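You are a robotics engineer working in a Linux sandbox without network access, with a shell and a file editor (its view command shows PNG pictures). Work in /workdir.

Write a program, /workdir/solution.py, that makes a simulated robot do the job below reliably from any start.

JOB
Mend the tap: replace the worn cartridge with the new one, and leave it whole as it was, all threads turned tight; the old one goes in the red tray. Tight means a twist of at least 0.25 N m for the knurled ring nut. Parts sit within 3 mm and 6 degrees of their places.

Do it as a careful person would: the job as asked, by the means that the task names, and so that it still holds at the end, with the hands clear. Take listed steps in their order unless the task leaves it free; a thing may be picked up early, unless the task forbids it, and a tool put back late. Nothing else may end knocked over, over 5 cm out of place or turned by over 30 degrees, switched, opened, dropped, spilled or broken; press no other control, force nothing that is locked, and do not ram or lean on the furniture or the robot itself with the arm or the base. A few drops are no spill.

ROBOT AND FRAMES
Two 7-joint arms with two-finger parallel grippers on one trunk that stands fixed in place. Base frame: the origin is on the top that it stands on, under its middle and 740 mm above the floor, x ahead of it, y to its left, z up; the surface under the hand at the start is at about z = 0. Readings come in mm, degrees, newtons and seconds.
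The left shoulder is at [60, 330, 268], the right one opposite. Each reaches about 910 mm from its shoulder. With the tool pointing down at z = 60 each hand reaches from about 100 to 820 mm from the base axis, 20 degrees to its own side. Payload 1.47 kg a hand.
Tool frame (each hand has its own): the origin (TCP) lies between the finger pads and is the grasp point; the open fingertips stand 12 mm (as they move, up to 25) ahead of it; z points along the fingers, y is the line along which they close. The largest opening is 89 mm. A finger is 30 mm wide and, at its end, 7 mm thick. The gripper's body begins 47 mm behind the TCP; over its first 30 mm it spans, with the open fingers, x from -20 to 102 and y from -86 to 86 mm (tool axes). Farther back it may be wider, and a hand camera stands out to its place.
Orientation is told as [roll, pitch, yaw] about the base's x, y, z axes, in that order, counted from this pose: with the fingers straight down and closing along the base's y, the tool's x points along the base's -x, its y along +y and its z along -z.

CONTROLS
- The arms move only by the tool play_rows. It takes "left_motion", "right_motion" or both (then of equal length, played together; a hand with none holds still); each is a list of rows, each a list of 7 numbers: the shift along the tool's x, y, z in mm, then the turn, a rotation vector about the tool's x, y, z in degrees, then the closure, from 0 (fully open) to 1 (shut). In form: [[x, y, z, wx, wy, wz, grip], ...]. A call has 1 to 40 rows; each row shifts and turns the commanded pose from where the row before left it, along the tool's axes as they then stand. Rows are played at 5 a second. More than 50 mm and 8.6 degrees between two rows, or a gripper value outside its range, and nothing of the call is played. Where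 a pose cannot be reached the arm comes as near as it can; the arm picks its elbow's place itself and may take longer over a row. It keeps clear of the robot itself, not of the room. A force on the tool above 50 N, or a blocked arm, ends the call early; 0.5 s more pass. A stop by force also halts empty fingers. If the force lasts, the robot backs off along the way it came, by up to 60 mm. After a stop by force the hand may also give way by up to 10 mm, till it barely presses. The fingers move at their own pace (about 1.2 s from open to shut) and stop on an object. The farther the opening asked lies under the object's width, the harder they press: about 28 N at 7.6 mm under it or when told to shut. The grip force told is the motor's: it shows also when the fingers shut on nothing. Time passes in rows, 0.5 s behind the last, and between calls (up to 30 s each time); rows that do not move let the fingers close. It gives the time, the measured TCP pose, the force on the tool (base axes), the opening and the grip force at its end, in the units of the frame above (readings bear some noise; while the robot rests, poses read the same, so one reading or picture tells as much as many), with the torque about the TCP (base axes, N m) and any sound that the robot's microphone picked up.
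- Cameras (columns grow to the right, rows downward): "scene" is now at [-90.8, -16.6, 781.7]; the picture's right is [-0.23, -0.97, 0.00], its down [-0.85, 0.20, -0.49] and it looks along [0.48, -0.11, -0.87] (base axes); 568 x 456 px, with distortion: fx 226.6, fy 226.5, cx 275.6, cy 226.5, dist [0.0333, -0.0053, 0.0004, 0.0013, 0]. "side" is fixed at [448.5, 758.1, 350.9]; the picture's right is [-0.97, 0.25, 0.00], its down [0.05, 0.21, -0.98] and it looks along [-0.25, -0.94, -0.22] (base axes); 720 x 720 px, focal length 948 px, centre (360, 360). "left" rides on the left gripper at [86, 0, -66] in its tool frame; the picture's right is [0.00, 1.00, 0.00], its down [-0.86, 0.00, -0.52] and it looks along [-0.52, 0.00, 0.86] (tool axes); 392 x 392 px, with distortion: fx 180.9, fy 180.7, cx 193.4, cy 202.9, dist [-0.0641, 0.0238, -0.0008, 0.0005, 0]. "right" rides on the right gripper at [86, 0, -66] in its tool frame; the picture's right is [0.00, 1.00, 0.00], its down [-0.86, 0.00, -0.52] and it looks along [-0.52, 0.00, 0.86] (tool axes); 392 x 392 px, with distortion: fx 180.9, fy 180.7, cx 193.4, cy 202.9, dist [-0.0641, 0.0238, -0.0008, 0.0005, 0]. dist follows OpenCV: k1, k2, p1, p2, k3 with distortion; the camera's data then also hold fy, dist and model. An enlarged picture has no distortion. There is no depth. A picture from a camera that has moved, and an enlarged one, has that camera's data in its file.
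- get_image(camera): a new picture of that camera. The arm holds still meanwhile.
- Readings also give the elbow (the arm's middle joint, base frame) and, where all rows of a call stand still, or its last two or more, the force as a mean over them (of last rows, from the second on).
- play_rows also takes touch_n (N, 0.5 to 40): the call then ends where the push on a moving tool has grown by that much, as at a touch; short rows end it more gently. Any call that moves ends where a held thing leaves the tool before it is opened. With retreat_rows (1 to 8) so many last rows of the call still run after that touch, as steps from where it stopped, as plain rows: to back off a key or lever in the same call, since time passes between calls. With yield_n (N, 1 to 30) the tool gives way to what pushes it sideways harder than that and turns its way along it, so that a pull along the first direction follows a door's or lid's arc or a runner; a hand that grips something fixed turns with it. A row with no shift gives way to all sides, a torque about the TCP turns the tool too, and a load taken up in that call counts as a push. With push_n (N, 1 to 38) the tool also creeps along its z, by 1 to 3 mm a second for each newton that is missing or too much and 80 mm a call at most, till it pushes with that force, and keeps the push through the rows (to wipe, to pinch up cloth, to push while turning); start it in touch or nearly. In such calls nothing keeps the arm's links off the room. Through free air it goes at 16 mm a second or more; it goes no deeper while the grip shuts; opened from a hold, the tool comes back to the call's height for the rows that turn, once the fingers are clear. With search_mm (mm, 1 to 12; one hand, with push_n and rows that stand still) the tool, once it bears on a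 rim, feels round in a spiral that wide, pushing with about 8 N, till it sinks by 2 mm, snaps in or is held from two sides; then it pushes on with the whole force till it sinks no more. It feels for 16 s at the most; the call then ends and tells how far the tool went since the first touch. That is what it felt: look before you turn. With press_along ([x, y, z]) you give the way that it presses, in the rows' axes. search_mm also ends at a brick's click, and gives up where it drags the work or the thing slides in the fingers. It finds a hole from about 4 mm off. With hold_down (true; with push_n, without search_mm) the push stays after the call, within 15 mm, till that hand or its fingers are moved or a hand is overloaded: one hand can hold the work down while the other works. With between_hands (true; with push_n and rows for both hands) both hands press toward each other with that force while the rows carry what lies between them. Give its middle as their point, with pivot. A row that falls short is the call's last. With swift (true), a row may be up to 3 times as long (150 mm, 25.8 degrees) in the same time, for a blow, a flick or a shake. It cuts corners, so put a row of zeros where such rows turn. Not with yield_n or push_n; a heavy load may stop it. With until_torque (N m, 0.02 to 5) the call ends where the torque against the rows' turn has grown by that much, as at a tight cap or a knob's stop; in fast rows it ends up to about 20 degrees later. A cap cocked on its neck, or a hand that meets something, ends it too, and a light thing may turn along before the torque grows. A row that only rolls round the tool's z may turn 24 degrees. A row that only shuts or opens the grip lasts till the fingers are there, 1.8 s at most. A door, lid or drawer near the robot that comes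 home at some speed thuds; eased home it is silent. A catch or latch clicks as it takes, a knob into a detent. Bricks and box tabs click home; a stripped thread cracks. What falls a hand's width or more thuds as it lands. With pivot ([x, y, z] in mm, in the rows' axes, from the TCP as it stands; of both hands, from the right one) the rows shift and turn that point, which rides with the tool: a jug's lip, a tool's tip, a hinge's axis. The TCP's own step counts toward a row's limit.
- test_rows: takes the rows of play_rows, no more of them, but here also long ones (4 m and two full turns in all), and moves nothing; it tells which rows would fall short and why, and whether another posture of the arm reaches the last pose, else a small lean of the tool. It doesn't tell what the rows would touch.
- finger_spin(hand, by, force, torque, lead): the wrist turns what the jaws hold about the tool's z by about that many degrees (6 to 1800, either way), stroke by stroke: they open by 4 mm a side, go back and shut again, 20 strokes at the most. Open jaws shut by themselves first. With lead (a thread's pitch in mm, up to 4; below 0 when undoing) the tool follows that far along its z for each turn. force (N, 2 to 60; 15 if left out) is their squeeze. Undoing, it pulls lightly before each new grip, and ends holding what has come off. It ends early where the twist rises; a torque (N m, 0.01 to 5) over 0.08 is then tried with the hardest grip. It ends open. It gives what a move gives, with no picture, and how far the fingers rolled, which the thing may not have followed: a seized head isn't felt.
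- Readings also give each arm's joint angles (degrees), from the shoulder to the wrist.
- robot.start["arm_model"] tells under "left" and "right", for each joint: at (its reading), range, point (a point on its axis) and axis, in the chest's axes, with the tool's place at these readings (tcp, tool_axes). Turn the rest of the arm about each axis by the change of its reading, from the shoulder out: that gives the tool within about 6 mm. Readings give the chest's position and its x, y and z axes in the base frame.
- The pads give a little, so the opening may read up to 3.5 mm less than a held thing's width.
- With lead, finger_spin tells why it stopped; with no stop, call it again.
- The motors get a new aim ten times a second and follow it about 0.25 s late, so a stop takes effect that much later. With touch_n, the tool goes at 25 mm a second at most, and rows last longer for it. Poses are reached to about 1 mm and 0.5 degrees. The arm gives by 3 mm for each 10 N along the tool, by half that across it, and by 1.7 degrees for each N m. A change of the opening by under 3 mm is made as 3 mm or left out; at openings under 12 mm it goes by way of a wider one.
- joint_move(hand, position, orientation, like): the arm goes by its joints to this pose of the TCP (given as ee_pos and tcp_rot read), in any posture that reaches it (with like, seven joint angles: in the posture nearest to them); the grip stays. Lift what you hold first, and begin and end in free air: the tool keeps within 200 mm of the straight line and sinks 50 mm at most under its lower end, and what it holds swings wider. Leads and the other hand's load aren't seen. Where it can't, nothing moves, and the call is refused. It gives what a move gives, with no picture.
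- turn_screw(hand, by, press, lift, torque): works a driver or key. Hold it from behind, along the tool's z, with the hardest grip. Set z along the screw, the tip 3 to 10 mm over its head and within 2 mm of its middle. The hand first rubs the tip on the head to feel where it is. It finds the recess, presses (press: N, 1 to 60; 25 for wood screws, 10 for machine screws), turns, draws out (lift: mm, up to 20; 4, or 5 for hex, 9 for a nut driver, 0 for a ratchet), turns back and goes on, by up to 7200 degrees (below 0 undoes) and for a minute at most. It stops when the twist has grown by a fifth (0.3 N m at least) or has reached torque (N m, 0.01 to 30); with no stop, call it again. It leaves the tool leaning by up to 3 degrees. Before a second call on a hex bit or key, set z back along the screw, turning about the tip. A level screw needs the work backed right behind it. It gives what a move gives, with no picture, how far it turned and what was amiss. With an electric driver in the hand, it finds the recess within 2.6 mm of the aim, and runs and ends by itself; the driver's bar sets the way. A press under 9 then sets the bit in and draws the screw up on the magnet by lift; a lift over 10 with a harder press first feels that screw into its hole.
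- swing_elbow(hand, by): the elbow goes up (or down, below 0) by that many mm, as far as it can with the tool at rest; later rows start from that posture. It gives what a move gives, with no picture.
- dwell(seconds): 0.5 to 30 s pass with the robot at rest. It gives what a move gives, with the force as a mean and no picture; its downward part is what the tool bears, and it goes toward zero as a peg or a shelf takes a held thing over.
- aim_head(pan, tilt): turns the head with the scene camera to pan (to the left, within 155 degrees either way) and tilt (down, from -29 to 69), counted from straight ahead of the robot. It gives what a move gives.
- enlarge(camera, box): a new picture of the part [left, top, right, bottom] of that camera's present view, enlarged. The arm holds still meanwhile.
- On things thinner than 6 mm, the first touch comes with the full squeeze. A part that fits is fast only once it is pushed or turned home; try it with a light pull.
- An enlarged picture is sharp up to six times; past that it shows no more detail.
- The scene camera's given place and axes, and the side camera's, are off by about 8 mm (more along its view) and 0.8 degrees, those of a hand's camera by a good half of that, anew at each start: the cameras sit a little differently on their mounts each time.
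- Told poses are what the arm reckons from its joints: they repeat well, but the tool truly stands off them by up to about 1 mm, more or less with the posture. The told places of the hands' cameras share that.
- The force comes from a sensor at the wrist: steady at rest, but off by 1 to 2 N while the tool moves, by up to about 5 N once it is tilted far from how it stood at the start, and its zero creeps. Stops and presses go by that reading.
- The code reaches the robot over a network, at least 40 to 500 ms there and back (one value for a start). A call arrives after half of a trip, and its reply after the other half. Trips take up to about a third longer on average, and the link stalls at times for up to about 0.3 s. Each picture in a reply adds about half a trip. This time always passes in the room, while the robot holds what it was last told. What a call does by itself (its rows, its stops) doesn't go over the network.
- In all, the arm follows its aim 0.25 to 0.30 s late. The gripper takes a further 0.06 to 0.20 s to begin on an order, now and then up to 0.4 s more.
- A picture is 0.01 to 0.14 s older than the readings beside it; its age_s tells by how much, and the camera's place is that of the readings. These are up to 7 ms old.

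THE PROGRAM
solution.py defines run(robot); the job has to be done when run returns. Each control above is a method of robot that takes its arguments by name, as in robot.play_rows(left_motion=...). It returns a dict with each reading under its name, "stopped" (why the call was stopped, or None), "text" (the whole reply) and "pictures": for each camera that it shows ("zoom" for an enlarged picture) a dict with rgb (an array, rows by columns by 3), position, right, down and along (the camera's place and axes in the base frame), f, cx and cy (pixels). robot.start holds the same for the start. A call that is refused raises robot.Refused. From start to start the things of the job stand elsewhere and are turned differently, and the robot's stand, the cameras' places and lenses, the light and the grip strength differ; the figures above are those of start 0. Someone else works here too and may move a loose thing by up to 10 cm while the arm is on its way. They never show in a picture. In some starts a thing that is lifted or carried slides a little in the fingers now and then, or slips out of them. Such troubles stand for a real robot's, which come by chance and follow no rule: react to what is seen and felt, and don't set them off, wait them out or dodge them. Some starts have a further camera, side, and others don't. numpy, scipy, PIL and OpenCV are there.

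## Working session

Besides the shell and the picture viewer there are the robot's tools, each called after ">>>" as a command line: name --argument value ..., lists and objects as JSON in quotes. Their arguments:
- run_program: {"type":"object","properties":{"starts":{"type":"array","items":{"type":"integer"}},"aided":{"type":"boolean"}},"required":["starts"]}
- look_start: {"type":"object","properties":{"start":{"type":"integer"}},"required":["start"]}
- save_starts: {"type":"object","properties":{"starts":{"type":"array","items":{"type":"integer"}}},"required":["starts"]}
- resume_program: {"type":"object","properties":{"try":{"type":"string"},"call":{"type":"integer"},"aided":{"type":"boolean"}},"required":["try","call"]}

Start 0 reads:
t: 0.0
left_ee_pos: [359.0, 155.8, 343.7]
left_tcp_rot: [0.0, 0.1, 0.1]
left_contact_force: [0.2, 0.0, -0.2]
left_ft_torque: [0.0, 0.02, 0.0]
left_gripper_width: 88.8
left_grasp_force: 0.0
left_joint angles: [63.0, -28.9, -24.8, 122.2, -11.7, 84.5, -137.8]
left_elbow: [34.0, 429.0, 548.0]
right_ee_pos: [374.3, -115.5, 383.9]
right_tcp_rot: [-0.2, 0.1, 0.2]
right_contact_force: [0.0, 0.0, 0.0]
right_ft_torque: [0.0, 0.01, 0.0]
right_gripper_width: 88.8
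right_grasp_force: 0.1
right_joint angles: [55.3, -18.7, -16.7, 109.3, -5.4, 88.9, -140.7]
right_elbow: [46.1, -377.0, 561.9]
chest position: [-0.0, -0.1, 268.0]
chest axes: [[1.0, 0.0004, 0.0], [-0.0004, 1.0, 0.0], [0.0, 0.0, 1.0]]
head pan, tilt: [-13.4, 60.6]
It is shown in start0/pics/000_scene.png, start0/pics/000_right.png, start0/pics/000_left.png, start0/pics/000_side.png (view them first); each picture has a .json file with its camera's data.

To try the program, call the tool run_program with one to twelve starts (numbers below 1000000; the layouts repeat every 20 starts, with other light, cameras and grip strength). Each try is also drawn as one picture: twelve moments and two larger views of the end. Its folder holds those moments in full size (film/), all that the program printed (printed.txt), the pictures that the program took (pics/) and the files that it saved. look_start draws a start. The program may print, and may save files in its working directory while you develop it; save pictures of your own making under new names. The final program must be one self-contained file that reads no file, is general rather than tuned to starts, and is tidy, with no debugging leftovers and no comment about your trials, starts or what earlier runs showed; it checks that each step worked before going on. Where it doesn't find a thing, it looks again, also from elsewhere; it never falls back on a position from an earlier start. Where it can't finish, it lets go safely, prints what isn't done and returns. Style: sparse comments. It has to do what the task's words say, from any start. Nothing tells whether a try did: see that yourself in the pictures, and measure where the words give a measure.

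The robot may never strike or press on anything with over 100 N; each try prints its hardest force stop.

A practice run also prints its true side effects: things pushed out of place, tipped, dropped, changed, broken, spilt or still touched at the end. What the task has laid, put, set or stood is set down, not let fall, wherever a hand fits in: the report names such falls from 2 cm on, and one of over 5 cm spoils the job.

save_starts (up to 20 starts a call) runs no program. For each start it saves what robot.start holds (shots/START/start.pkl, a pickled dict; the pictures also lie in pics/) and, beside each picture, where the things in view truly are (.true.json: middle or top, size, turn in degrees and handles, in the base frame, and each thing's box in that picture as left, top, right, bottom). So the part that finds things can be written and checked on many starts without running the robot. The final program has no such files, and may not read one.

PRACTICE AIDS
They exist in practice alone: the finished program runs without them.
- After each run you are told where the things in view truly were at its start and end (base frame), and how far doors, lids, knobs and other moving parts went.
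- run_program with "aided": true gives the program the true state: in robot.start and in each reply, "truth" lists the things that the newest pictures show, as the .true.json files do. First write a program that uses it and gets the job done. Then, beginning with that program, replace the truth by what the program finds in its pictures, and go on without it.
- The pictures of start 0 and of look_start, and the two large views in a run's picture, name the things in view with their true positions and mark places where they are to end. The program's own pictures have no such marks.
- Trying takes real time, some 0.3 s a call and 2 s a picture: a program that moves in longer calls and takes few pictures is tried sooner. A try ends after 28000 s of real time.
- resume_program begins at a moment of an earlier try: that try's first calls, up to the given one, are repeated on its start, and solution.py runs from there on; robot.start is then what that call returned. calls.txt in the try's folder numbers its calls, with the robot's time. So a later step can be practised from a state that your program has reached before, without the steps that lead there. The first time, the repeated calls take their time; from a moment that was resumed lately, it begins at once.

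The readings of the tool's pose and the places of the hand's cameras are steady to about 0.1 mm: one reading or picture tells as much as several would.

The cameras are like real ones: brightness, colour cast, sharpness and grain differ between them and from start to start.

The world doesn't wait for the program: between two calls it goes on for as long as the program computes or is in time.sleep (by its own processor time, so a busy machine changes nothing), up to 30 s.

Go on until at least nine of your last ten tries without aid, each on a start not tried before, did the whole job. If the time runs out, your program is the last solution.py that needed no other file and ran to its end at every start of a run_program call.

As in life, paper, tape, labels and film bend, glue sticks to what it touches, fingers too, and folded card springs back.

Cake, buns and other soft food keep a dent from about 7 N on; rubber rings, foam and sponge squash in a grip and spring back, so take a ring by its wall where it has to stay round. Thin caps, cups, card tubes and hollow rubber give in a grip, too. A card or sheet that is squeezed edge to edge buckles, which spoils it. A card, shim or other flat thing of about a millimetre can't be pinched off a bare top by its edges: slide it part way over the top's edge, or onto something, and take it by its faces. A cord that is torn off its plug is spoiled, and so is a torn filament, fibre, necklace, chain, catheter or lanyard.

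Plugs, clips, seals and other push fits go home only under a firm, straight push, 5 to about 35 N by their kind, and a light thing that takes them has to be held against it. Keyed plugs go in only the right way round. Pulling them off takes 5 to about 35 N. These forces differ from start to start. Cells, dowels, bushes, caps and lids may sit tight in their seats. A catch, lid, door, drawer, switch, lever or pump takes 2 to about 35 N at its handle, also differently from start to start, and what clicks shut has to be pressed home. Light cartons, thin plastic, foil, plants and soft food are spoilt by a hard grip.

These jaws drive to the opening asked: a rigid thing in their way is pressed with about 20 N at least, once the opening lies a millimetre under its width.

```bash
cd /workdir; ls -laR . | head -50; for f in start0/pics/*.json; do echo $f; cat $f; echo; done; nproc; free -g; python3 -V
```

```text
.:
total 16
drwxr-xr-x  4 agent agent 4096 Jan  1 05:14 .
drwxr-xr-x 22 root  root  4096 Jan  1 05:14 ..
drwxr-xr-x  2 agent agent 4096 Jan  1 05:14 pics
drwxr-xr-x  3 agent agent 4096 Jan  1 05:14 start0

./pics:
total 8
drwxr-xr-x 2 agent agent 4096 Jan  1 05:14 .
drwxr-xr-x 4 agent agent 4096 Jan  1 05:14 ..

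./start0:
total 12
drwxr-xr-x 3 agent agent 4096 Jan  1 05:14 .
drwxr-xr-x 4 agent agent 4096 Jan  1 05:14 ..
drwxr-xr-x 2 agent agent 4096 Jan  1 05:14 pics

./start0/pics:
total 1536
drwxr-xr-x 2 agent agent   4096 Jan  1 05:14 .
drwxr-xr-x 3 agent agent   4096 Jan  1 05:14 ..
-rw-r--r-- 1 agent agent    273 Jan  1  1970 000_left.json
-rw-r--r-- 1 agent agent 238658 Jan  1  1970 000_left.png
-rw-r--r-- 1 agent agent    273 Jan  1  1970 000_right.json
-rw-r--r-- 1 agent agent 218839 Jan  1  1970 000_right.png
-rw-r--r-- 1 agent agent    273 Jan  1  1970 000_scene.json
-rw-r--r-- 1 agent agent 336846 Jan  1  1970 000_scene.png
-rw-r--r-- 1 agent agent    195 Jan  1  1970 000_side.json
-rw-r--r-- 1 agent agent 744842 Jan  1  1970 000_side.png
start0/pics/000_left.json
{"position": [272.8, 155.7, 409.6], "right": [-0.0008, 1.0, -0.0015], "down": [0.8564, 0.0015, 0.5163], "along": [0.5163, -0.0009, -0.8564], "f": 180.9, "cx": 193.4, "cy": 202.9, "fy": 180.7, "dist": [-0.0641, 0.0238, -0.0008, 0.0005, 0], "model": "radial", "age_s": 0.041}
start0/pics/000_right.json
{"position": [288.1, -115.5, 450.4], "right": [-0.0029, 1.0, -0.0042], "down": [0.8566, 0.0047, 0.516], "along": [0.5161, -0.0021, -0.8566], "f": 180.9, "cx": 193.4, "cy": 202.9, "fy": 180.7, "dist": [-0.0641, 0.0238, -0.0008, 0.0005, 0], "model": "radial", "age_s": 0.026}
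start0/pics/000_scene.json
{"position": [-90.8, -16.6, 781.7], "right": [-0.232, -0.9727, 0.0], "down": [-0.8478, 0.2022, -0.4903], "along": [0.4769, -0.1138, -0.8715], "f": 226.6, "cx": 275.6, "cy": 226.5, "fy": 226.5, "dist": [0.0333, -0.0053, 0.0004, 0.0013, 0], "model": "radial", "age_s": 0.031}
start0/pics/000_side.json
{"position": [448.5, 758.1, 350.9], "right": [-0.9679, 0.2514, 0.0], "down": [0.0547, 0.2105, -0.9761], "along": [-0.2454, -0.9447, -0.2175], "f": 948.3, "cx": 360.0, "cy": 360.0, "age_s": 0.053}
2
               total        used        free      shared  buff/cache   available
Mem:               3           0           3           0           0           3
Swap:              0           0           0
Python 3.13.15
```

View /workdir/start0/pics/000_scene.png

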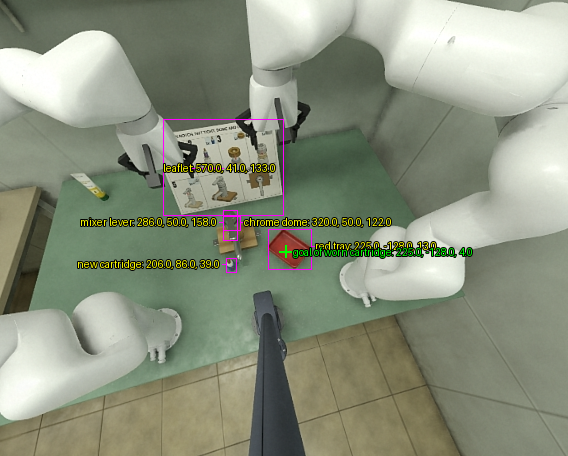

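View /workdir/start0/pics/000_right.png

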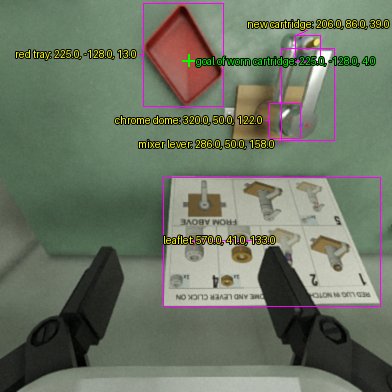

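View /workdir/start0/pics/000_left.png

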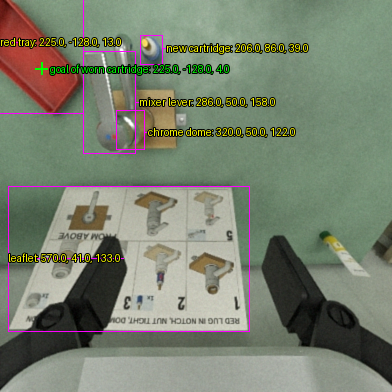

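View /workdir/start0/pics/000_side.png

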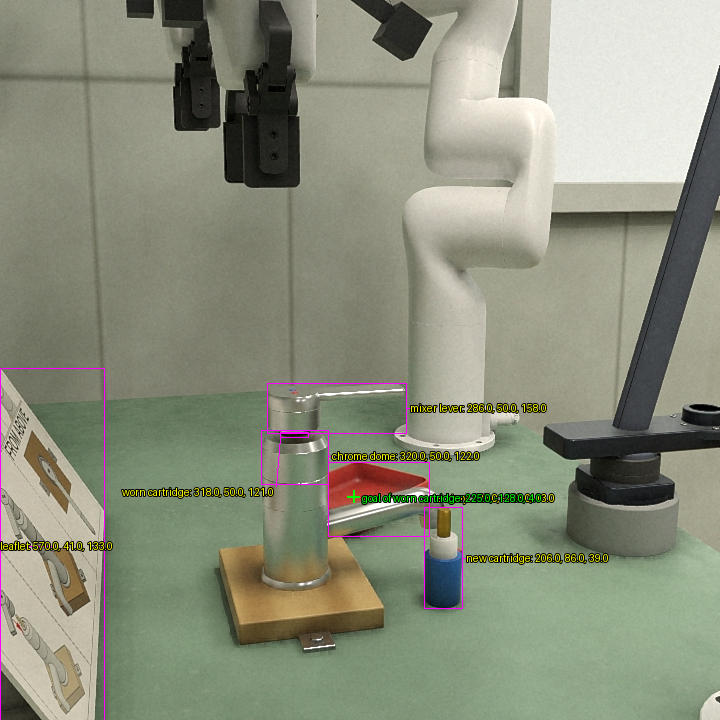

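>>> save_starts --starts '[0,1,2,3,4,5,6,7,8,9,10,11,12,13,14,15,16,17,18,19]'

```text
shots/0: start.pkl, pics/000_scene.true.json, pics/000_right.true.json, pics/000_left.true.json, pics/000_side.true.json
shots/1: start.pkl, pics/000_scene.true.json, pics/000_right.true.json, pics/000_left.true.json, pics/000_side.true.json
shots/2: start.pkl, pics/000_scene.true.json, pics/000_right.true.json, pics/000_left.true.json, pics/000_side.true.json
shots/3: start.pkl, pics/000_scene.true.json, pics/000_right.true.json, pics/000_left.true.json, pics/000_side.true.json
shots/4: start.pkl, pics/000_scene.true.json, pics/000_right.true.json, pics/000_left.true.json, pics/000_side.true.json
shots/5: start.pkl, pics/000_scene.true.json, pics/000_right.true.json, pics/000_left.true.json, pics/000_side.true.json
shots/6: start.pkl, pics/000_scene.true.json, pics/000_right.true.json, pics/000_left.true.json, pics/000_side.true.json
shots/7: start.pkl, pics/000_scene.true.json, pics/000_right.true.json, pics/000_left.true.json, pics/000_side.true.json
shots/8: start.pkl, pics/000_scene.true.json, pics/000_right.true.json, pics/000_left.true.json, pics/000_side.true.json
shots/9: start.pkl, pics/000_scene.true.json, pics/000_right.true.json, pics/000_left.true.json, pics/000_side.true.json
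shots/10: start.pkl, pics/000_scene.true.json, pics/000_right.true.json, pics/000_left.true.json, pics/000_side.true.json
shots/11: start.pkl, pics/000_scene.true.json, pics/000_right.true.json, pics/000_left.true.json, pics/000_side.true.json
shots/12: start.pkl, pics/000_scene.true.json, pics/000_right.true.json, pics/000_left.true.json, pics/000_side.true.json
shots/13: start.pkl, pics/000_scene.true.json, pics/000_right.true.json, pics/000_left.true.json, pics/000_side.true.json
shots/14: start.pkl, pics/000_scene.true.json, pics/000_right.true.json, pics/000_left.true.json, pics/000_side.true.json
shots/15: start.pkl, pics/000_scene.true.json, pics/000_right.true.json, pics/000_left.true.json, pics/000_side.true.json
shots/16: start.pkl, pics/000_scene.true.json, pics/000_right.true.json, pics/000_left.true.json, pics/000_side.true.json
shots/17: start.pkl, pics/000_scene.true.json, pics/000_right.true.json, pics/000_left.true.json, pics/000_side.true.json
shots/18: start.pkl, pics/000_scene.true.json, pics/000_right.true.json, pics/000_left.true.json, pics/000_side.true.json
shots/19: start.pkl, pics/000_scene.true.json, pics/000_right.true.json, pics/000_left.true.json, pics/000_side.true.json
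```

```bash
cd /workdir; ls shots/0 shots/0/pics; cat shots/0/pics/000_scene.true.json; echo; cat shots/0/pics/000_side.true.json; echo; python3 -c "
import pickle
d=pickle.load(open('shots/0/start.pkl','rb'))
for k,v in d.items():
    if k=='pictures':
        for c,p in v.items(): print(c,{a:(b if a!='rgb' else b.shape) for a,b in p.items()})
    else: print(k,':',v)
"
```

```text
shots/0:
pics
start.pkl

shots/0/pics:
000_left.json
000_left.png
000_left.true.json
000_right.json
000_right.png
000_right.true.json
000_scene.json
000_scene.png
000_scene.true.json
000_side.json
000_side.png
000_side.true.json
{"time_s": 0.0, "things": [{"name": "new cartridge", "centre": [206.0, 86.0, 39.0], "size": [30.0, 33.0, 78.0], "yaw": -69.0, "tilt": 0, "foot_top_z": [0.0, 78.0], "box": [226, 258, 236, 272]}, {"name": "chrome dome", "centre": [320.0, 50.0, 122.0], "size": [51.0, 51.0, 33.0], "yaw": -90.0, "tilt": 0, "foot_top_z": [105.0, 138.0], "box": [223, 216, 240, 230]}, {"name": "mixer lever", "centre": [286.0, 50.0, 158.0], "size": [42.0, 109.0, 27.0], "yaw": -90.0, "tilt": 0, "foot_top_z": [144.0, 171.0], "box": [223, 210, 237, 240]}, {"name": "worn cartridge", "centre": [318.0, 50.0, 121.0], "size": [30.0, 33.0, 78.0], "yaw": -90.0, "tilt": 0, "foot_top_z": [82.0, 160.0]}, {"name": "scrap", "top": [225.0, -128.0, 4.0], "size": [124.0, 94.0], "yaw": 38.0}, {"name": "leaflet", "centre": [570.0, 41.0, 133.0], "size": [420.0, 193.0, 265.0], "yaw": -90.0, "tilt": 0, "foot_top_z": [0.0, 265.0], "box": [163, 119, 283, 215]}, {"name": "red tray", "centre": [225.0, -128.0, 13.0], "size": [130.0, 100.0, 25.0], "yaw": 38.0, "tilt": 0, "foot_top_z": [0.0, 25.0], "box": [268, 229, 311, 269]}]}
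{"time_s": 0.0, "things": [{"name": "new cartridge", "centre": [206.0, 86.0, 39.0], "size": [30.0, 33.0, 78.0], "yaw": -69.0, "tilt": 0, "foot_top_z": [0.0, 78.0], "box": [424, 507, 462, 608]}, {"name": "chrome dome", "centre": [320.0, 50.0, 122.0], "size": [51.0, 51.0, 33.0], "yaw": -90.0, "tilt": 0, "foot_top_z": [105.0, 138.0], "box": [261, 430, 328, 484]}, {"name": "mixer lever", "centre": [286.0, 50.0, 158.0], "size": [42.0, 109.0, 27.0], "yaw": -90.0, "tilt": 0, "foot_top_z": [144.0, 171.0], "box": [267, 383, 406, 433]}, {"name": "worn cartridge", "centre": [318.0, 50.0, 121.0], "size": [30.0, 33.0, 78.0], "yaw": -90.0, "tilt": 0, "foot_top_z": [82.0, 160.0], "box": [280, 432, 308, 437]}, {"name": "scrap", "top": [225.0, -128.0, 4.0], "size": [124.0, 94.0], "yaw": 38.0}, {"name": "leaflet", "centre": [570.0, 41.0, 133.0], "size": [420.0, 193.0, 265.0], "yaw": -90.0, "tilt": 0, "foot_top_z": [0.0, 265.0], "box": [0, 368, 104, 720]}, {"name": "red tray", "centre": [225.0, -128.0, 13.0], "size": [130.0, 100.0, 25.0], "yaw": 38.0, "tilt": 0, "foot_top_z": [0.0, 25.0], "box": [328, 462, 429, 536]}]}
stopped : None
text : t: 0.0
left_ee_pos: [359.0, 155.8, 343.7]
left_tcp_rot: [0.0, 0.1, 0.1]
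left_contact_force: [0.2, 0.0, -0.2]
left_ft_torque: [0.0, 0.02, 0.0]
left_gripper_width: 88.8
left_grasp_force: 0.0
left_joint angles: [63.0, -28.9, -24.8, 122.2, -11.7, 84.5, -137.8]
left_elbow: [34.0, 429.0, 548.0]
right_ee_pos: [374.3, -115.5, 383.9]
right_tcp_rot: [-0.2, 0.1, 0.2]
right_contact_force: [0.0, 0.0, 0.0]
right_ft_torque: [0.0, 0.01, 0.0]
right_gripper_width: 88.8
right_grasp_force: 0.1
right_joint angles: [55.3, -18.7, -16.7, 109.3, -5.4, 88.9, -140.7]
right_elbow: [46.1, -377.0, 561.9]
chest position: [-0.0, -0.1, 268.0]
chest axes: [[1.0, 0.0004, 0.0], [-0.0004, 1.0, 0.0], [0.0, 0.0, 1.0]]
head pan, tilt: [-13.4, 60.6]
t : 0.0
left_ee_pos : [359.0, 155.8, 343.7]
left_tcp_rot : [0.0, 0.1, 0.1]
left_contact_force : [0.2, 0.0, -0.2]
left_ft_torque : [0.0, 0.02, 0.0]
left_gripper_width : 88.8
left_grasp_force : 0.0
left_joint angles : [63.0, -28.9, -24.8, 122.2, -11.7, 84.5, -137.8]
left_elbow : [34.0, 429.0, 548.0]
right_ee_pos : [374.3, -115.5, 383.9]
right_tcp_rot : [-0.2, 0.1, 0.2]
right_contact_force : [0.0, 0.0, 0.0]
right_ft_torque : [0.0, 0.01, 0.0]
right_gripper_width : 88.8
right_grasp_force : 0.1
right_joint angles : [55.3, -18.7, -16.7, 109.3, -5.4, 88.9, -140.7]
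right_elbow : [46.1, -377.0, 561.9]
chest position : [-0.0, -0.1, 268.0]
chest axes : [[1.0, 0.0004, 0.0], [-0.0004, 1.0, 0.0], [0.0, 0.0, 1.0]]
head pan, tilt : [-13.4, 60.6]
scene {'position': array([-90.8, -16.6, 781.7]), 'right': array([-0.232 , -0.9727,  0.    ]), 'down': array([-0.8478,  0.2022, -0.4903]), 'along': array([ 0.4769, -0.1138, -0.8715]), 'f': 226.6, 'cx': 275.6, 'cy': 226.5, 'fy': 226.5, 'dist': array([ 0.0333, -0.0053,  0.0004,  0.0013,  0.    ]), 'model': 'radial', 'age_s': 0.031, 'rgb': (456, 568, 3)}
right {'position': array([ 288.1, -115.5,  450.4]), 'right': array([-0.0029,  1.    , -0.0042]), 'down': array([0.8566, 0.0047, 0.516 ]), 'along': array([ 0.5161, -0.0021, -0.8566]), 'f': 180.9, 'cx': 193.4, 'cy': 202.9, 'fy': 180.7, 'dist': array([-0.0641,  0.0238, -0.0008,  0.0005,  0.    ]), 'model': 'radial', 'age_s': 0.026, 'rgb': (392, 392, 3)}
left {'position': array([272.8, 155.7, 409.6]), 'right': array([-8.0e-04,  1.0e+00, -1.5e-03]), 'down': array([0.8564, 0.0015, 0.5163]), 'along': array([ 0.5163, -0.0009, -0.8564]), 'f': 180.9, 'cx': 193.4, 'cy': 202.9, 'fy': 180.7, 'dist': array([-0.0641,  0.0238, -0.0008,  0.0005,  0.    ]), 'model': 'radial', 'age_s': 0.041, 'rgb': (392, 392, 3)}
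side {'position': array([448.5, 758.1, 350.9]), 'right': array([-0.9679,  0.2514,  0.    ]), 'down': array([ 0.0547,  0.2105, -0.9761]), 'along': array([-0.2454, -0.9447, -0.2175]), 'f': 948.3, 'cx': 360.0, 'cy': 360.0, 'age_s': 0.053, 'rgb': (720, 720, 3)}
arm_model : {'left': {'at': [63.03, -28.91, -24.77, 122.22, -11.67, 84.54, -137.75], 'range': [[-175.0, 175.0], [-116.0, 118.0], [-175.0, 175.0], [-3.0, 181.0], [-175.0, 175.0], [-95.0, 178.0], [-175.0, 175.0]], 'point': [[60.0, 330.0, 0.0], [60.0, 330.0, 0.0], [-4.2, 456.2, 256.5], [34.3, 429.0, 279.6], [302.9, 207.0, 322.5], [302.9, 207.0, 322.5], [359.1, 155.9, 225.4]], 'axis': [[0.0, 0.0, -1.0], [0.8913, 0.4535, 0.0], [0.2192, -0.4309, -0.8754], [0.643, 0.7386, -0.2025], [-0.7377, 0.6683, 0.0953], [0.6713, 0.7412, -0.0012], [0.0009, 0.0007, 1.0]], 'slides': [False, False, False, False, False, False, False], 'tcp': [359.0, 155.8, 75.6], 'tool_axes': [[-1.0, -0.0014, 0.0009], [-0.0014, 1.0, -0.0007], [-0.0009, -0.0007, -1.0]]}, 'right': {'at': [55.29, -18.71, -16.72, 109.27, -5.39, 88.87, -140.68], 'range': [[-175.0, 175.0], [-116.0, 118.0], [-175.0, 175.0], [-3.0, 181.0], [-175.0, 175.0], [-95.0, 178.0], [-175.0, 175.0]], 'point': [[60.0, -330.0, 0.0], [60.0, -330.0, 0.0], [6.5, -407.2, 277.6], [46.0, -376.7, 293.7], [316.1, -163.2, 363.1], [316.1, -163.2, 363.1], [374.6, -115.1, 265.9]], 'axis': [[0.0, 0.0, 1.0], [-0.822, 0.5695, 0.0], [-0.1826, -0.2636, 0.9472], [-0.6321, 0.7694, 0.0923], [0.7712, 0.6362, -0.0226], [-0.6364, 0.7714, -0.0016], [-0.0013, -0.0032, -1.0]], 'slides': [False, False, False, False, False, False, False], 'tcp': [374.4, -115.6, 116.1], 'tool_axes': [[-1.0, -0.0036, 0.0013], [-0.0036, 1.0, -0.0031], [-0.0013, -0.0032, -1.0]]}}
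```

```bash
cd /workdir; cat > /tmp/tab.py <<'E'
import json,glob,pickle,os
for s in range(20):
    T={}
    for f in glob.glob(f'shots/{s}/pics/*.true.json'):
        for t in json.load(open(f))['things']: T[t['name']]=t
    d=pickle.load(open(f'shots/{s}/start.pkl','rb'))
    print(s, list(d['pictures']), d['left_ee_pos'], d['right_ee_pos'], d['head pan, tilt'], d['chest position'])
    for n,t in sorted(T.items()):
        if n=='scrap': continue
        print('    ',n,t.get('centre',t.get('top')),t['size'],t['yaw'],t.get('tilt'))
E
python3 /tmp/tab.py
python3 -c "
from PIL import Image
W=Image.new('RGB',(568*4,456*3))
for s in range(12): W.paste(Image.open(f'shots/{s}/pics/000_scene.png'),(568*(s%4),456*(s//4)))
W.save('/tmp/a.png')
W=Image.new('RGB',(568*4,456*2))
for s in range(8): W.paste(Image.open(f'shots/{s+12}/pics/000_scene.png'),(568*(s%4),456*(s//4)))
W.save('/tmp/b.png')
"
```

```text
0 ['scene', 'right', 'left', 'side'] [359.0, 155.8, 343.7] [374.3, -115.5, 383.9] [-13.4, 60.6] [-0.0, -0.1, 268.0]
     chrome dome [320.0, 50.0, 122.0] [51.0, 51.0, 33.0] -90.0 0
     leaflet [570.0, 41.0, 133.0] [420.0, 193.0, 265.0] -90.0 0
     mixer lever [286.0, 50.0, 158.0] [42.0, 109.0, 27.0] -90.0 0
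     new cartridge [206.0, 86.0, 39.0] [30.0, 33.0, 78.0] -69.0 0
     red tray [225.0, -128.0, 13.0] [130.0, 100.0, 25.0] 38.0 0
     worn cartridge [318.0, 50.0, 121.0] [30.0, 33.0, 78.0] -90.0 0
1 ['scene', 'right', 'left', 'side'] [335.0, 319.0, 363.6] [318.6, -35.0, 373.5] [-2.3, 62.4] [-0.1, 0.2, 267.9]
     chrome dome [220.0, 150.0, 122.0] [51.0, 51.0, 33.0] -90.0 0
     leaflet [462.0, 320.0, 133.0] [420.0, 193.0, 265.0] -106.0 0
     mixer lever [186.0, 150.0, 158.0] [42.0, 109.0, 27.0] -90.0 0
     new cartridge [393.0, 35.0, 39.0] [30.0, 33.0, 78.0] 47.0 0
     red tray [271.0, -191.0, 13.0] [130.0, 100.0, 25.0] -107.0 0
     worn cartridge [218.0, 150.0, 121.0] [30.0, 33.0, 78.0] -90.0 0
2 ['scene', 'right', 'left', 'side'] [348.5, 376.1, 364.0] [390.7, 33.4, 361.2] [5.7, 65.6] [0.1, 0.1, 268.1]
     chrome dome [170.0, 200.0, 122.0] [51.0, 51.0, 33.0] -90.0 0
     leaflet [413.0, 230.0, 133.0] [420.0, 193.0, 265.0] -89.0 0
     mixer lever [136.0, 200.0, 158.0] [42.0, 109.0, 27.0] -90.0 0
     new cartridge [202.0, -14.0, 39.0] [30.0, 33.0, 78.0] 87.0 0
3 ['scene', 'right', 'left', 'side'] [245.3, 305.0, 423.2] [318.3, 37.6, 365.2] [17.8, 67.3] [0.1, 0.0, 268.0]
     chrome dome [170.0, 150.0, 122.0] [51.0, 51.0, 33.0] -90.0 0
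     leaflet [445.0, 312.0, 133.0] [420.0, 193.0, 265.0] -70.0 0
     mixer lever [136.0, 150.0, 158.0] [42.0, 109.0, 27.0] -90.0 0
     new cartridge [249.0, 61.0, 39.0] [30.0, 33.0, 78.0] -167.0 0
     red tray [257.0, -53.0, 13.0] [130.0, 100.0, 25.0] -102.0 0
4 ['scene', 'right', 'left', 'side'] [345.6, 183.6, 375.7] [367.7, -135.1, 408.8] [-11.1, 61.5] [-0.0, -0.0, 268.0]
     chrome dome [320.0, 50.0, 122.0] [51.0, 51.0, 33.0] -90.0 0
     leaflet [631.0, 95.0, 133.0] [420.0, 193.0, 265.0] -100.0 0
     mixer lever [286.0, 50.0, 158.0] [42.0, 109.0, 27.0] -90.0 0
     new cartridge [249.0, 113.0, 39.0] [30.0, 33.0, 78.0] 60.0 0
     red tray [386.0, -154.0, 13.0] [130.0, 100.0, 25.0] -135.0 0
     worn cartridge [318.0, 50.0, 121.0] [30.0, 33.0, 78.0] -90.0 0
5 ['scene', 'right', 'left', 'side'] [343.9, 369.5, 354.4] [461.1, 41.6, 300.4] [12.0, 69.3] [0.1, 0.1, 268.0]
     chrome dome [170.0, 150.0, 122.0] [51.0, 51.0, 33.0] -90.0 0
     contact glue tube [490.0, 660.0, 75.0] [48.0, 31.0, 150.0] -99.0 0
     leaflet [435.0, 241.0, 133.0] [420.0, 193.0, 265.0] -76.0 0
     mixer lever [136.0, 150.0, 158.0] [42.0, 109.0, 27.0] -90.0 0
     new cartridge [218.0, 40.0, 39.0] [30.0, 33.0, 78.0] -81.0 0
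     red tray [188.0, -78.0, 13.0] [130.0, 100.0, 25.0] -126.0 0
6 ['scene', 'right', 'left', 'side'] [467.1, 456.1, 330.2] [319.2, -27.9, 376.1] [8.1, 65.8] [-0.1, 0.1, 268.0]
     chrome dome [220.0, 150.0, 122.0] [51.0, 51.0, 33.0] -90.0 0
     contact glue tube [540.0, 660.0, 75.0] [48.0, 31.0, 150.0] -99.0 0
     leaflet [492.0, 273.0, 133.0] [420.0, 193.0, 265.0] -74.0 0
     mixer lever [186.0, 150.0, 158.0] [42.0, 109.0, 27.0] -90.0 0
     new cartridge [293.0, -21.0, 39.0] [30.0, 33.0, 78.0] -7.0 0
     red tray [277.0, -179.0, 13.0] [130.0, 100.0, 25.0] -69.0 0
7 ['scene', 'right', 'left', 'side'] [320.1, 333.9, 366.6] [319.2, 30.2, 378.9] [-8.4, 71.7] [0.1, 0.2, 268.0]
     chrome dome [170.0, 150.0, 122.0] [51.0, 51.0, 33.0] -90.0 0
     leaflet [504.0, 131.0, 133.0] [420.0, 193.0, 265.0] -88.0 0
     mixer lever [136.0, 150.0, 158.0] [42.0, 109.0, 27.0] -90.0 0
     new cartridge [267.0, 181.0, 39.0] [30.0, 33.0, 78.0] -100.0 0
8 ['scene', 'right', 'left', 'side'] [338.6, 497.6, 368.9] [320.2, 7.0, 404.0] [20.1, 62.5] [-0.1, -0.1, 267.8]
     chrome dome [270.0, 250.0, 122.0] [51.0, 51.0, 33.0] -90.0 0
     leaflet [511.0, 395.0, 133.0] [420.0, 193.0, 265.0] -87.0 0
     mixer lever [236.0, 250.0, 158.0] [42.0, 109.0, 27.0] -90.0 0
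     new cartridge [165.0, 116.0, 39.0] [30.0, 33.0, 78.0] -72.0 0
     red tray [357.0, 55.0, 13.0] [130.0, 100.0, 25.0] -83.0 0
     worn cartridge [268.0, 250.0, 121.0] [30.0, 33.0, 78.0] -90.0 0
9 ['scene', 'right', 'left', 'side'] [476.4, 425.1, 327.5] [383.3, -81.9, 418.2] [-1.7, 60.2] [0.0, -0.0, 268.1]
     chrome dome [320.0, 150.0, 122.0] [51.0, 51.0, 33.0] -90.0 0
     contact glue tube [640.0, 660.0, 75.0] [48.0, 31.0, 150.0] -99.0 0
     leaflet [561.0, 299.0, 133.0] [420.0, 193.0, 265.0] -107.0 0
     mixer lever [286.0, 150.0, 158.0] [42.0, 109.0, 27.0] -90.0 0
     new cartridge [257.0, 39.0, 39.0] [30.0, 33.0, 78.0] -165.0 0
     red tray [264.0, -150.0, 13.0] [130.0, 100.0, 25.0] -85.0 0
     worn cartridge [318.0, 150.0, 121.0] [30.0, 33.0, 78.0] -90.0 0
10 ['scene', 'right', 'left', 'side'] [392.3, 438.4, 325.2] [391.2, 16.2, 377.9] [7.5, 66.3] [-0.0, 0.1, 267.9]
     chrome dome [220.0, 200.0, 122.0] [51.0, 51.0, 33.0] -90.0 0
     contact glue tube [540.0, 710.0, 75.0] [48.0, 31.0, 150.0] -99.0 0
     leaflet [512.0, 223.0, 133.0] [420.0, 193.0, 265.0] -85.0 0
     mixer lever [186.0, 200.0, 158.0] [42.0, 109.0, 27.0] -90.0 0
     new cartridge [319.0, 210.0, 39.0] [30.0, 33.0, 78.0] 103.0 0
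     red tray [165.0, -12.0, 13.0] [130.0, 100.0, 25.0] -103.0 0
11 ['scene', 'right', 'left', 'side'] [388.0, 252.5, 337.1] [309.6, -80.3, 419.9] [5.3, 62.6] [-0.1, -0.0, 268.0]
     chrome dome [270.0, 100.0, 122.0] [51.0, 51.0, 33.0] -90.0 0
     leaflet [536.0, 139.0, 133.0] [420.0, 193.0, 265.0] -90.0 0
     mixer lever [236.0, 100.0, 158.0] [42.0, 109.0, 27.0] -90.0 0
     new cartridge [353.0, 4.0, 39.0] [30.0, 33.0, 78.0] -16.0 0
     red tray [339.0, -123.0, 13.0] [130.0, 100.0, 25.0] 143.0 0
     worn cartridge [268.0, 100.0, 121.0] [30.0, 33.0, 78.0] -90.0 0
12 ['scene', 'right', 'left', 'side'] [379.9, 265.4, 300.7] [326.6, -329.9, 357.0] [-30.6, 60.2] [0.1, 0.0, 268.0]
     chrome dome [170.0, 100.0, 122.0] [51.0, 51.0, 33.0] -90.0 0
     contact glue tube [490.0, 610.0, 75.0] [48.0, 31.0, 150.0] -99.0 0
     leaflet [386.0, 137.0, 133.0] [420.0, 193.0, 265.0] -72.0 0
     mixer lever [136.0, 100.0, 158.0] [42.0, 109.0, 27.0] -90.0 0
     new cartridge [191.0, -41.0, 39.0] [30.0, 33.0, 78.0] 149.0 0
     red tray [142.0, -165.0, 13.0] [130.0, 100.0, 25.0] -109.0 0
13 ['scene', 'right', 'left', 'side'] [325.7, 217.6, 427.3] [308.2, -85.4, 404.2] [-7.6, 60.9] [0.2, -0.0, 268.1]
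     chrome dome [270.0, 100.0, 122.0] [51.0, 51.0, 33.0] -90.0 0
     leaflet [495.0, 218.0, 133.0] [420.0, 193.0, 265.0] -86.0 0
     mixer lever [236.0, 100.0, 158.0] [42.0, 109.0, 27.0] -90.0 0
     new cartridge [346.0, -12.0, 39.0] [30.0, 33.0, 78.0] -111.0 0
     red tray [188.0, -111.0, 13.0] [130.0, 100.0, 25.0] -136.0 0
14 ['scene', 'right', 'left', 'side'] [337.2, 316.2, 381.5] [319.3, 26.9, 371.2] [7.0, 67.1] [-0.0, 0.0, 267.9]
     chrome dome [220.0, 150.0, 122.0] [51.0, 51.0, 33.0] -90.0 0
     leaflet [487.0, 345.0, 133.0] [420.0, 193.0, 265.0] -111.0 0
     mixer lever [186.0, 150.0, 158.0] [42.0, 109.0, 27.0] -90.0 0
     new cartridge [231.0, 4.0, 39.0] [30.0, 33.0, 78.0] 93.0 0
     red tray [129.0, -37.0, 13.0] [130.0, 100.0, 25.0] -2.0 0
     worn cartridge [218.0, 150.0, 121.0] [30.0, 33.0, 78.0] -90.0 0
15 ['scene', 'right', 'left', 'side'] [204.3, 703.5, 369.5] [506.5, 12.2, 301.0] [7.7, 62.9] [0.1, 0.1, 268.0]
     chrome dome [170.0, 150.0, 122.0] [51.0, 51.0, 33.0] -90.0 0
     contact glue tube [490.0, 660.0, 75.0] [48.0, 31.0, 150.0] -99.0 0
     leaflet [423.0, 204.0, 133.0] [420.0, 193.0, 265.0] -78.0 0
     mixer lever [136.0, 150.0, 158.0] [42.0, 109.0, 27.0] -90.0 0
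     new cartridge [111.0, -1.0, 39.0] [30.0, 33.0, 78.0] 177.0 0
16 ['scene', 'right', 'left', 'side'] [442.1, 487.1, 355.0] [388.1, 47.3, 361.9] [7.0, 63.0] [-0.1, -0.1, 268.2]
     chrome dome [220.0, 150.0, 122.0] [51.0, 51.0, 33.0] -90.0 0
     contact glue tube [540.0, 660.0, 75.0] [48.0, 31.0, 150.0] -99.0 0
     leaflet [504.0, 164.0, 133.0] [420.0, 193.0, 265.0] -97.0 0
     mixer lever [186.0, 150.0, 158.0] [42.0, 109.0, 27.0] -90.0 0
     new cartridge [344.0, 221.0, 39.0] [30.0, 33.0, 78.0] 32.0 0
     red tray [271.0, -38.0, 13.0] [130.0, 100.0, 25.0] 109.0 0
     worn cartridge [218.0, 150.0, 121.0] [30.0, 33.0, 78.0] -90.0 0
17 ['scene', 'right', 'left', 'side'] [223.7, 229.7, 412.3] [391.5, 9.1, 376.2] [-3.3, 70.4] [0.1, -0.0, 268.0]
     chrome dome [170.0, 150.0, 122.0] [51.0, 51.0, 33.0] -90.0 0
     leaflet [426.0, 158.0, 133.0] [420.0, 193.0, 265.0] -82.0 0
     mixer lever [136.0, 150.0, 158.0] [42.0, 109.0, 27.0] -90.0 0
     new cartridge [256.0, -1.0, 39.0] [30.0, 33.0, 78.0] -72.0 0
     worn cartridge [168.0, 150.0, 121.0] [30.0, 33.0, 78.0] -90.0 0
18 ['scene', 'right', 'left', 'side'] [262.2, 290.8, 407.8] [318.4, 34.6, 384.9] [3.3, 67.8] [0.1, 0.1, 268.1]
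     chrome dome [170.0, 150.0, 122.0] [51.0, 51.0, 33.0] -90.0 0
     leaflet [467.0, 330.0, 133.0] [420.0, 193.0, 265.0] -78.0 0
     mixer lever [136.0, 150.0, 158.0] [42.0, 109.0, 27.0] -90.0 0
     new cartridge [285.0, 145.0, 39.0] [30.0, 33.0, 78.0] 39.0 0
     red tray [151.0, -81.0, 13.0] [130.0, 100.0, 25.0] 59.0 0
19 ['scene', 'right', 'left', 'side'] [344.1, 187.6, 423.2] [383.8, -79.5, 377.7] [-10.5, 59.7] [0.0, -0.1, 267.9]
     chrome dome [270.0, 100.0, 122.0] [51.0, 51.0, 33.0] -90.0 0
     leaflet [561.0, 158.0, 133.0] [420.0, 193.0, 265.0] -88.0 0
     mixer lever [236.0, 100.0, 158.0] [42.0, 109.0, 27.0] -90.0 0
     new cartridge [358.0, -27.0, 39.0] [30.0, 33.0, 78.0] 163.0 0
     red tray [241.0, -130.0, 13.0] [130.0, 100.0, 25.0] -61.0 0
     worn cartridge [268.0, 100.0, 121.0] [30.0, 33.0, 78.0] -90.0 0
```

View /tmp/a.png

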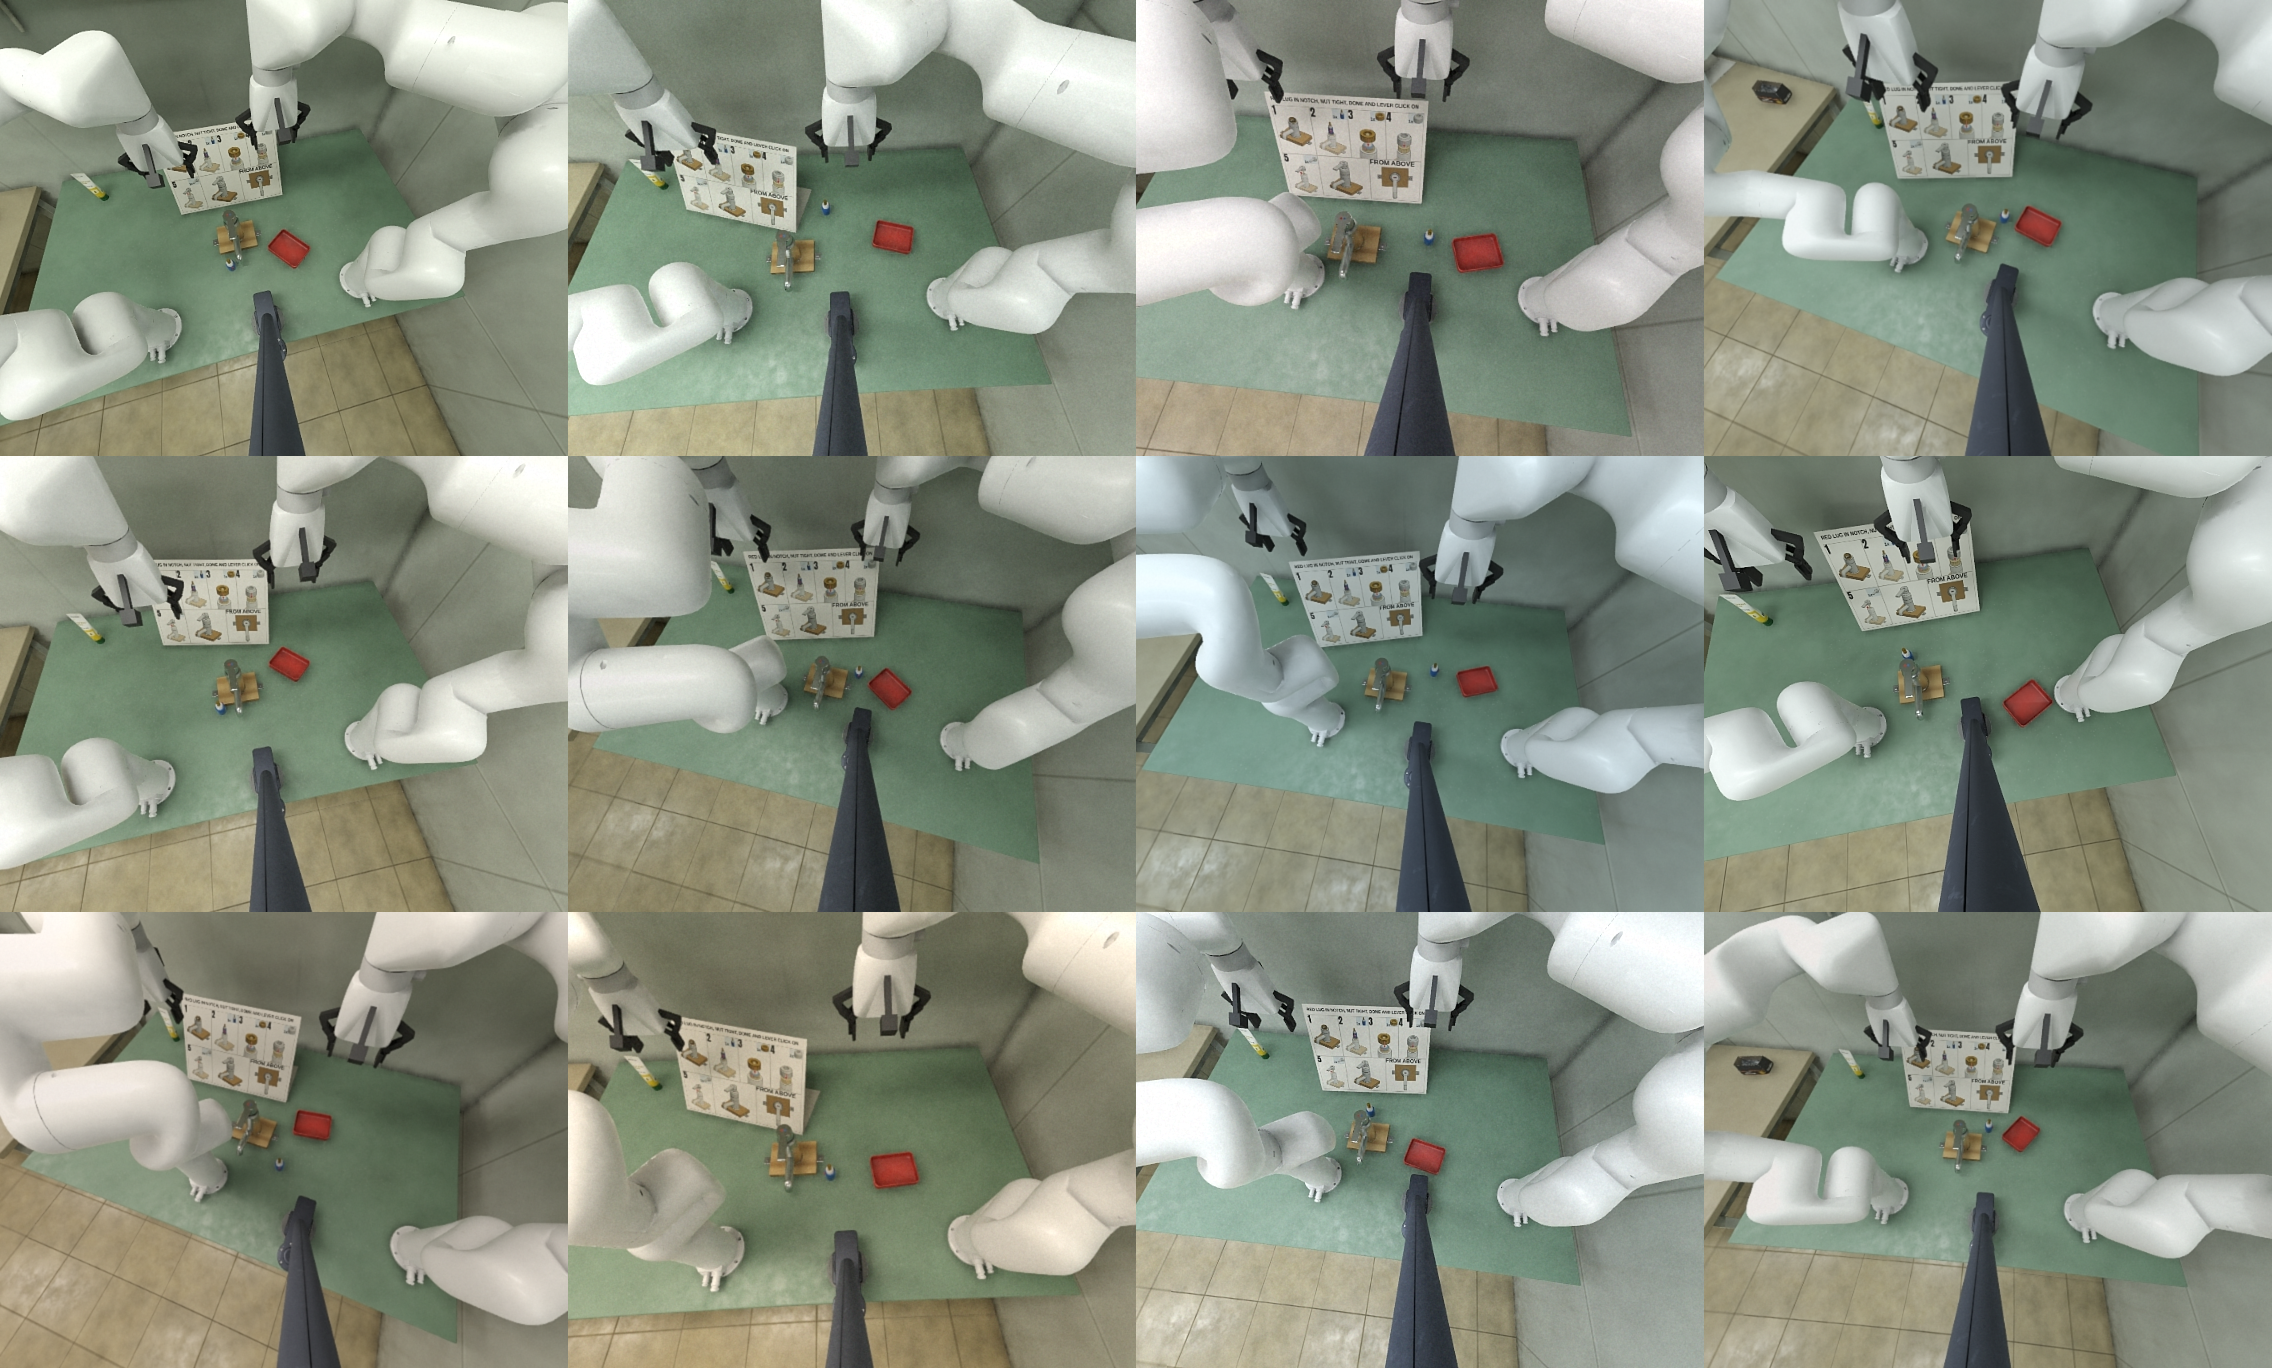

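View /tmp/b.png

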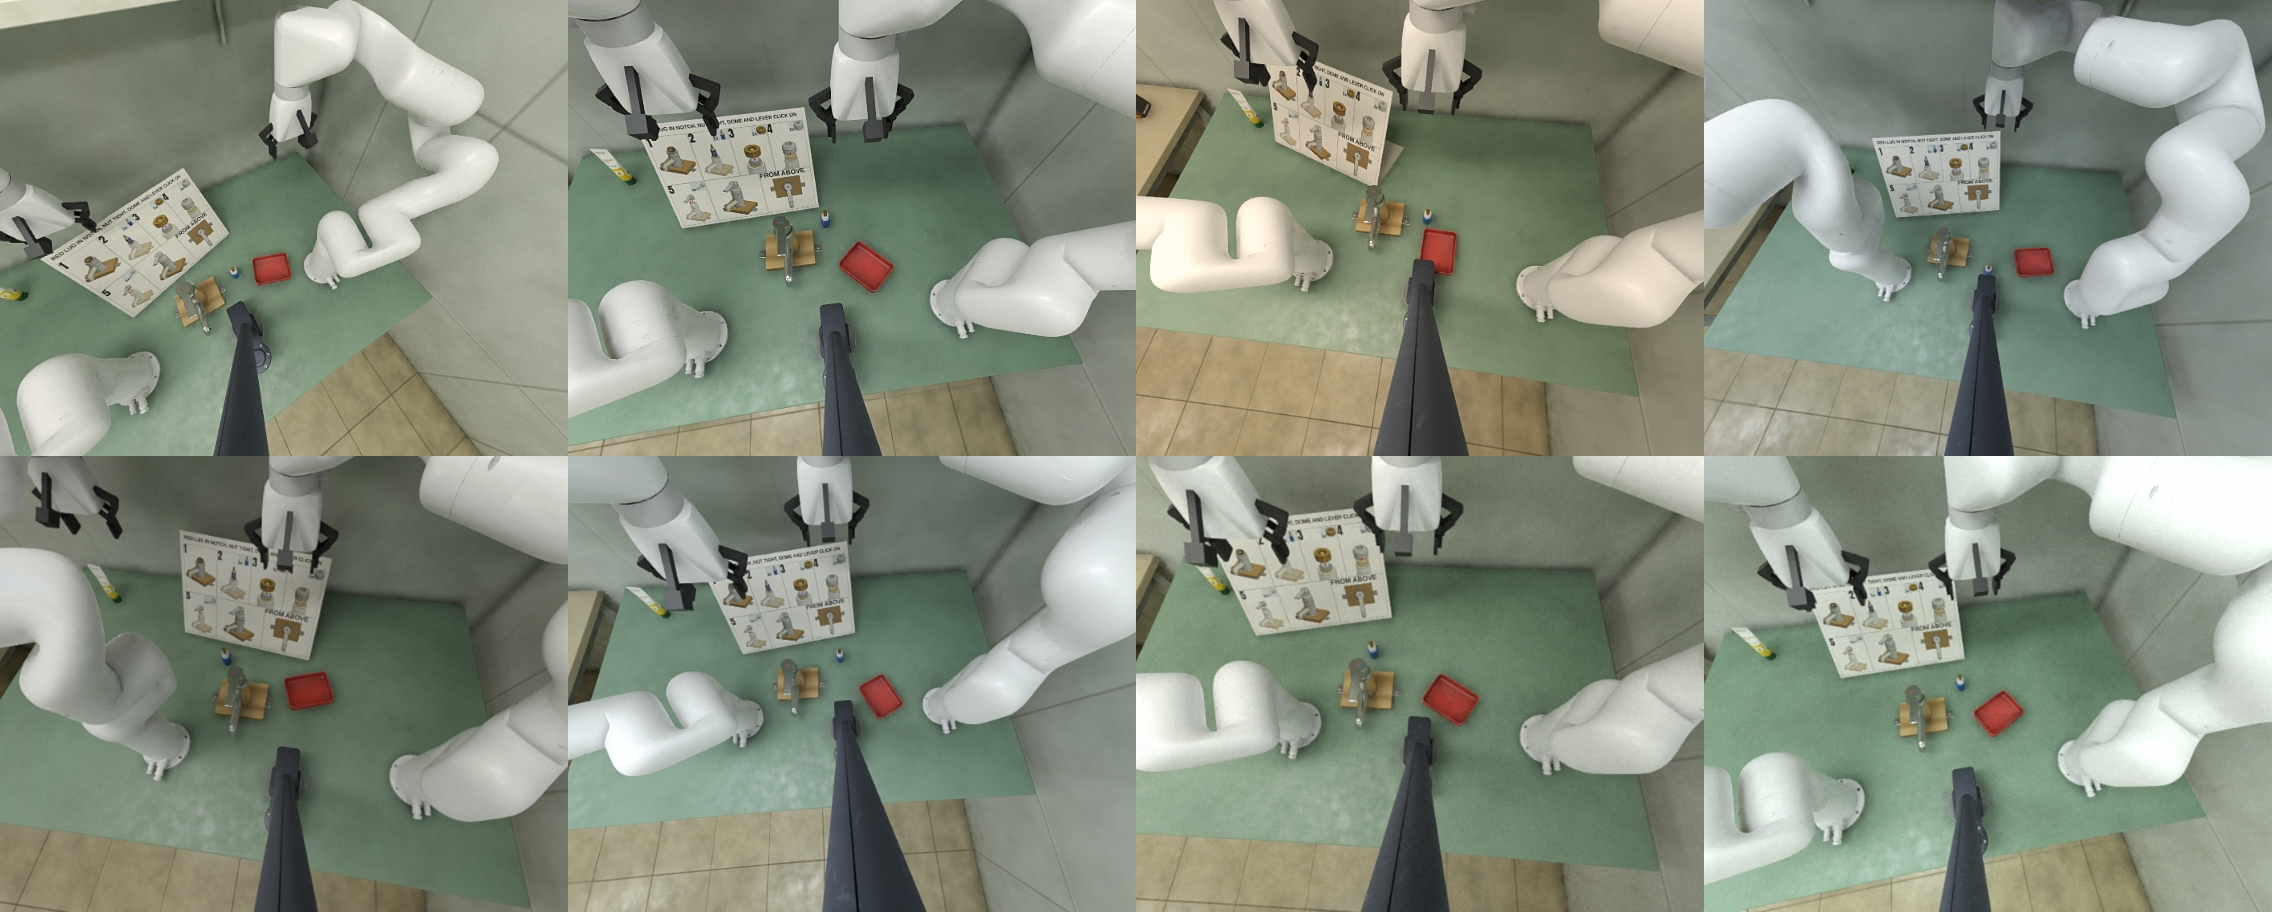

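```bash
cd /workdir; cat > solution.py <<'E'
def run(robot):
    r = robot.enlarge(camera="scene", box=[125, 85, 300, 210])
    print(r["text"])
    print({k: v for k, v in r["pictures"]["zoom"].items() if k != "rgb"}, r["pictures"]["zoom"]["rgb"].shape)
    robot.enlarge(camera="scene", box=[130, 95, 215, 160])
    robot.enlarge(camera="scene", box=[210, 95, 295, 160])
    robot.enlarge(camera="scene", box=[145, 150, 225, 210])
    robot.enlarge(camera="scene", box=[210, 150, 290, 210])
    robot.enlarge(camera="scene", box=[180, 200, 260, 285])
    robot.enlarge(camera="scene", box=[270, 215, 315, 260])
E
```

```text
(no output)
```

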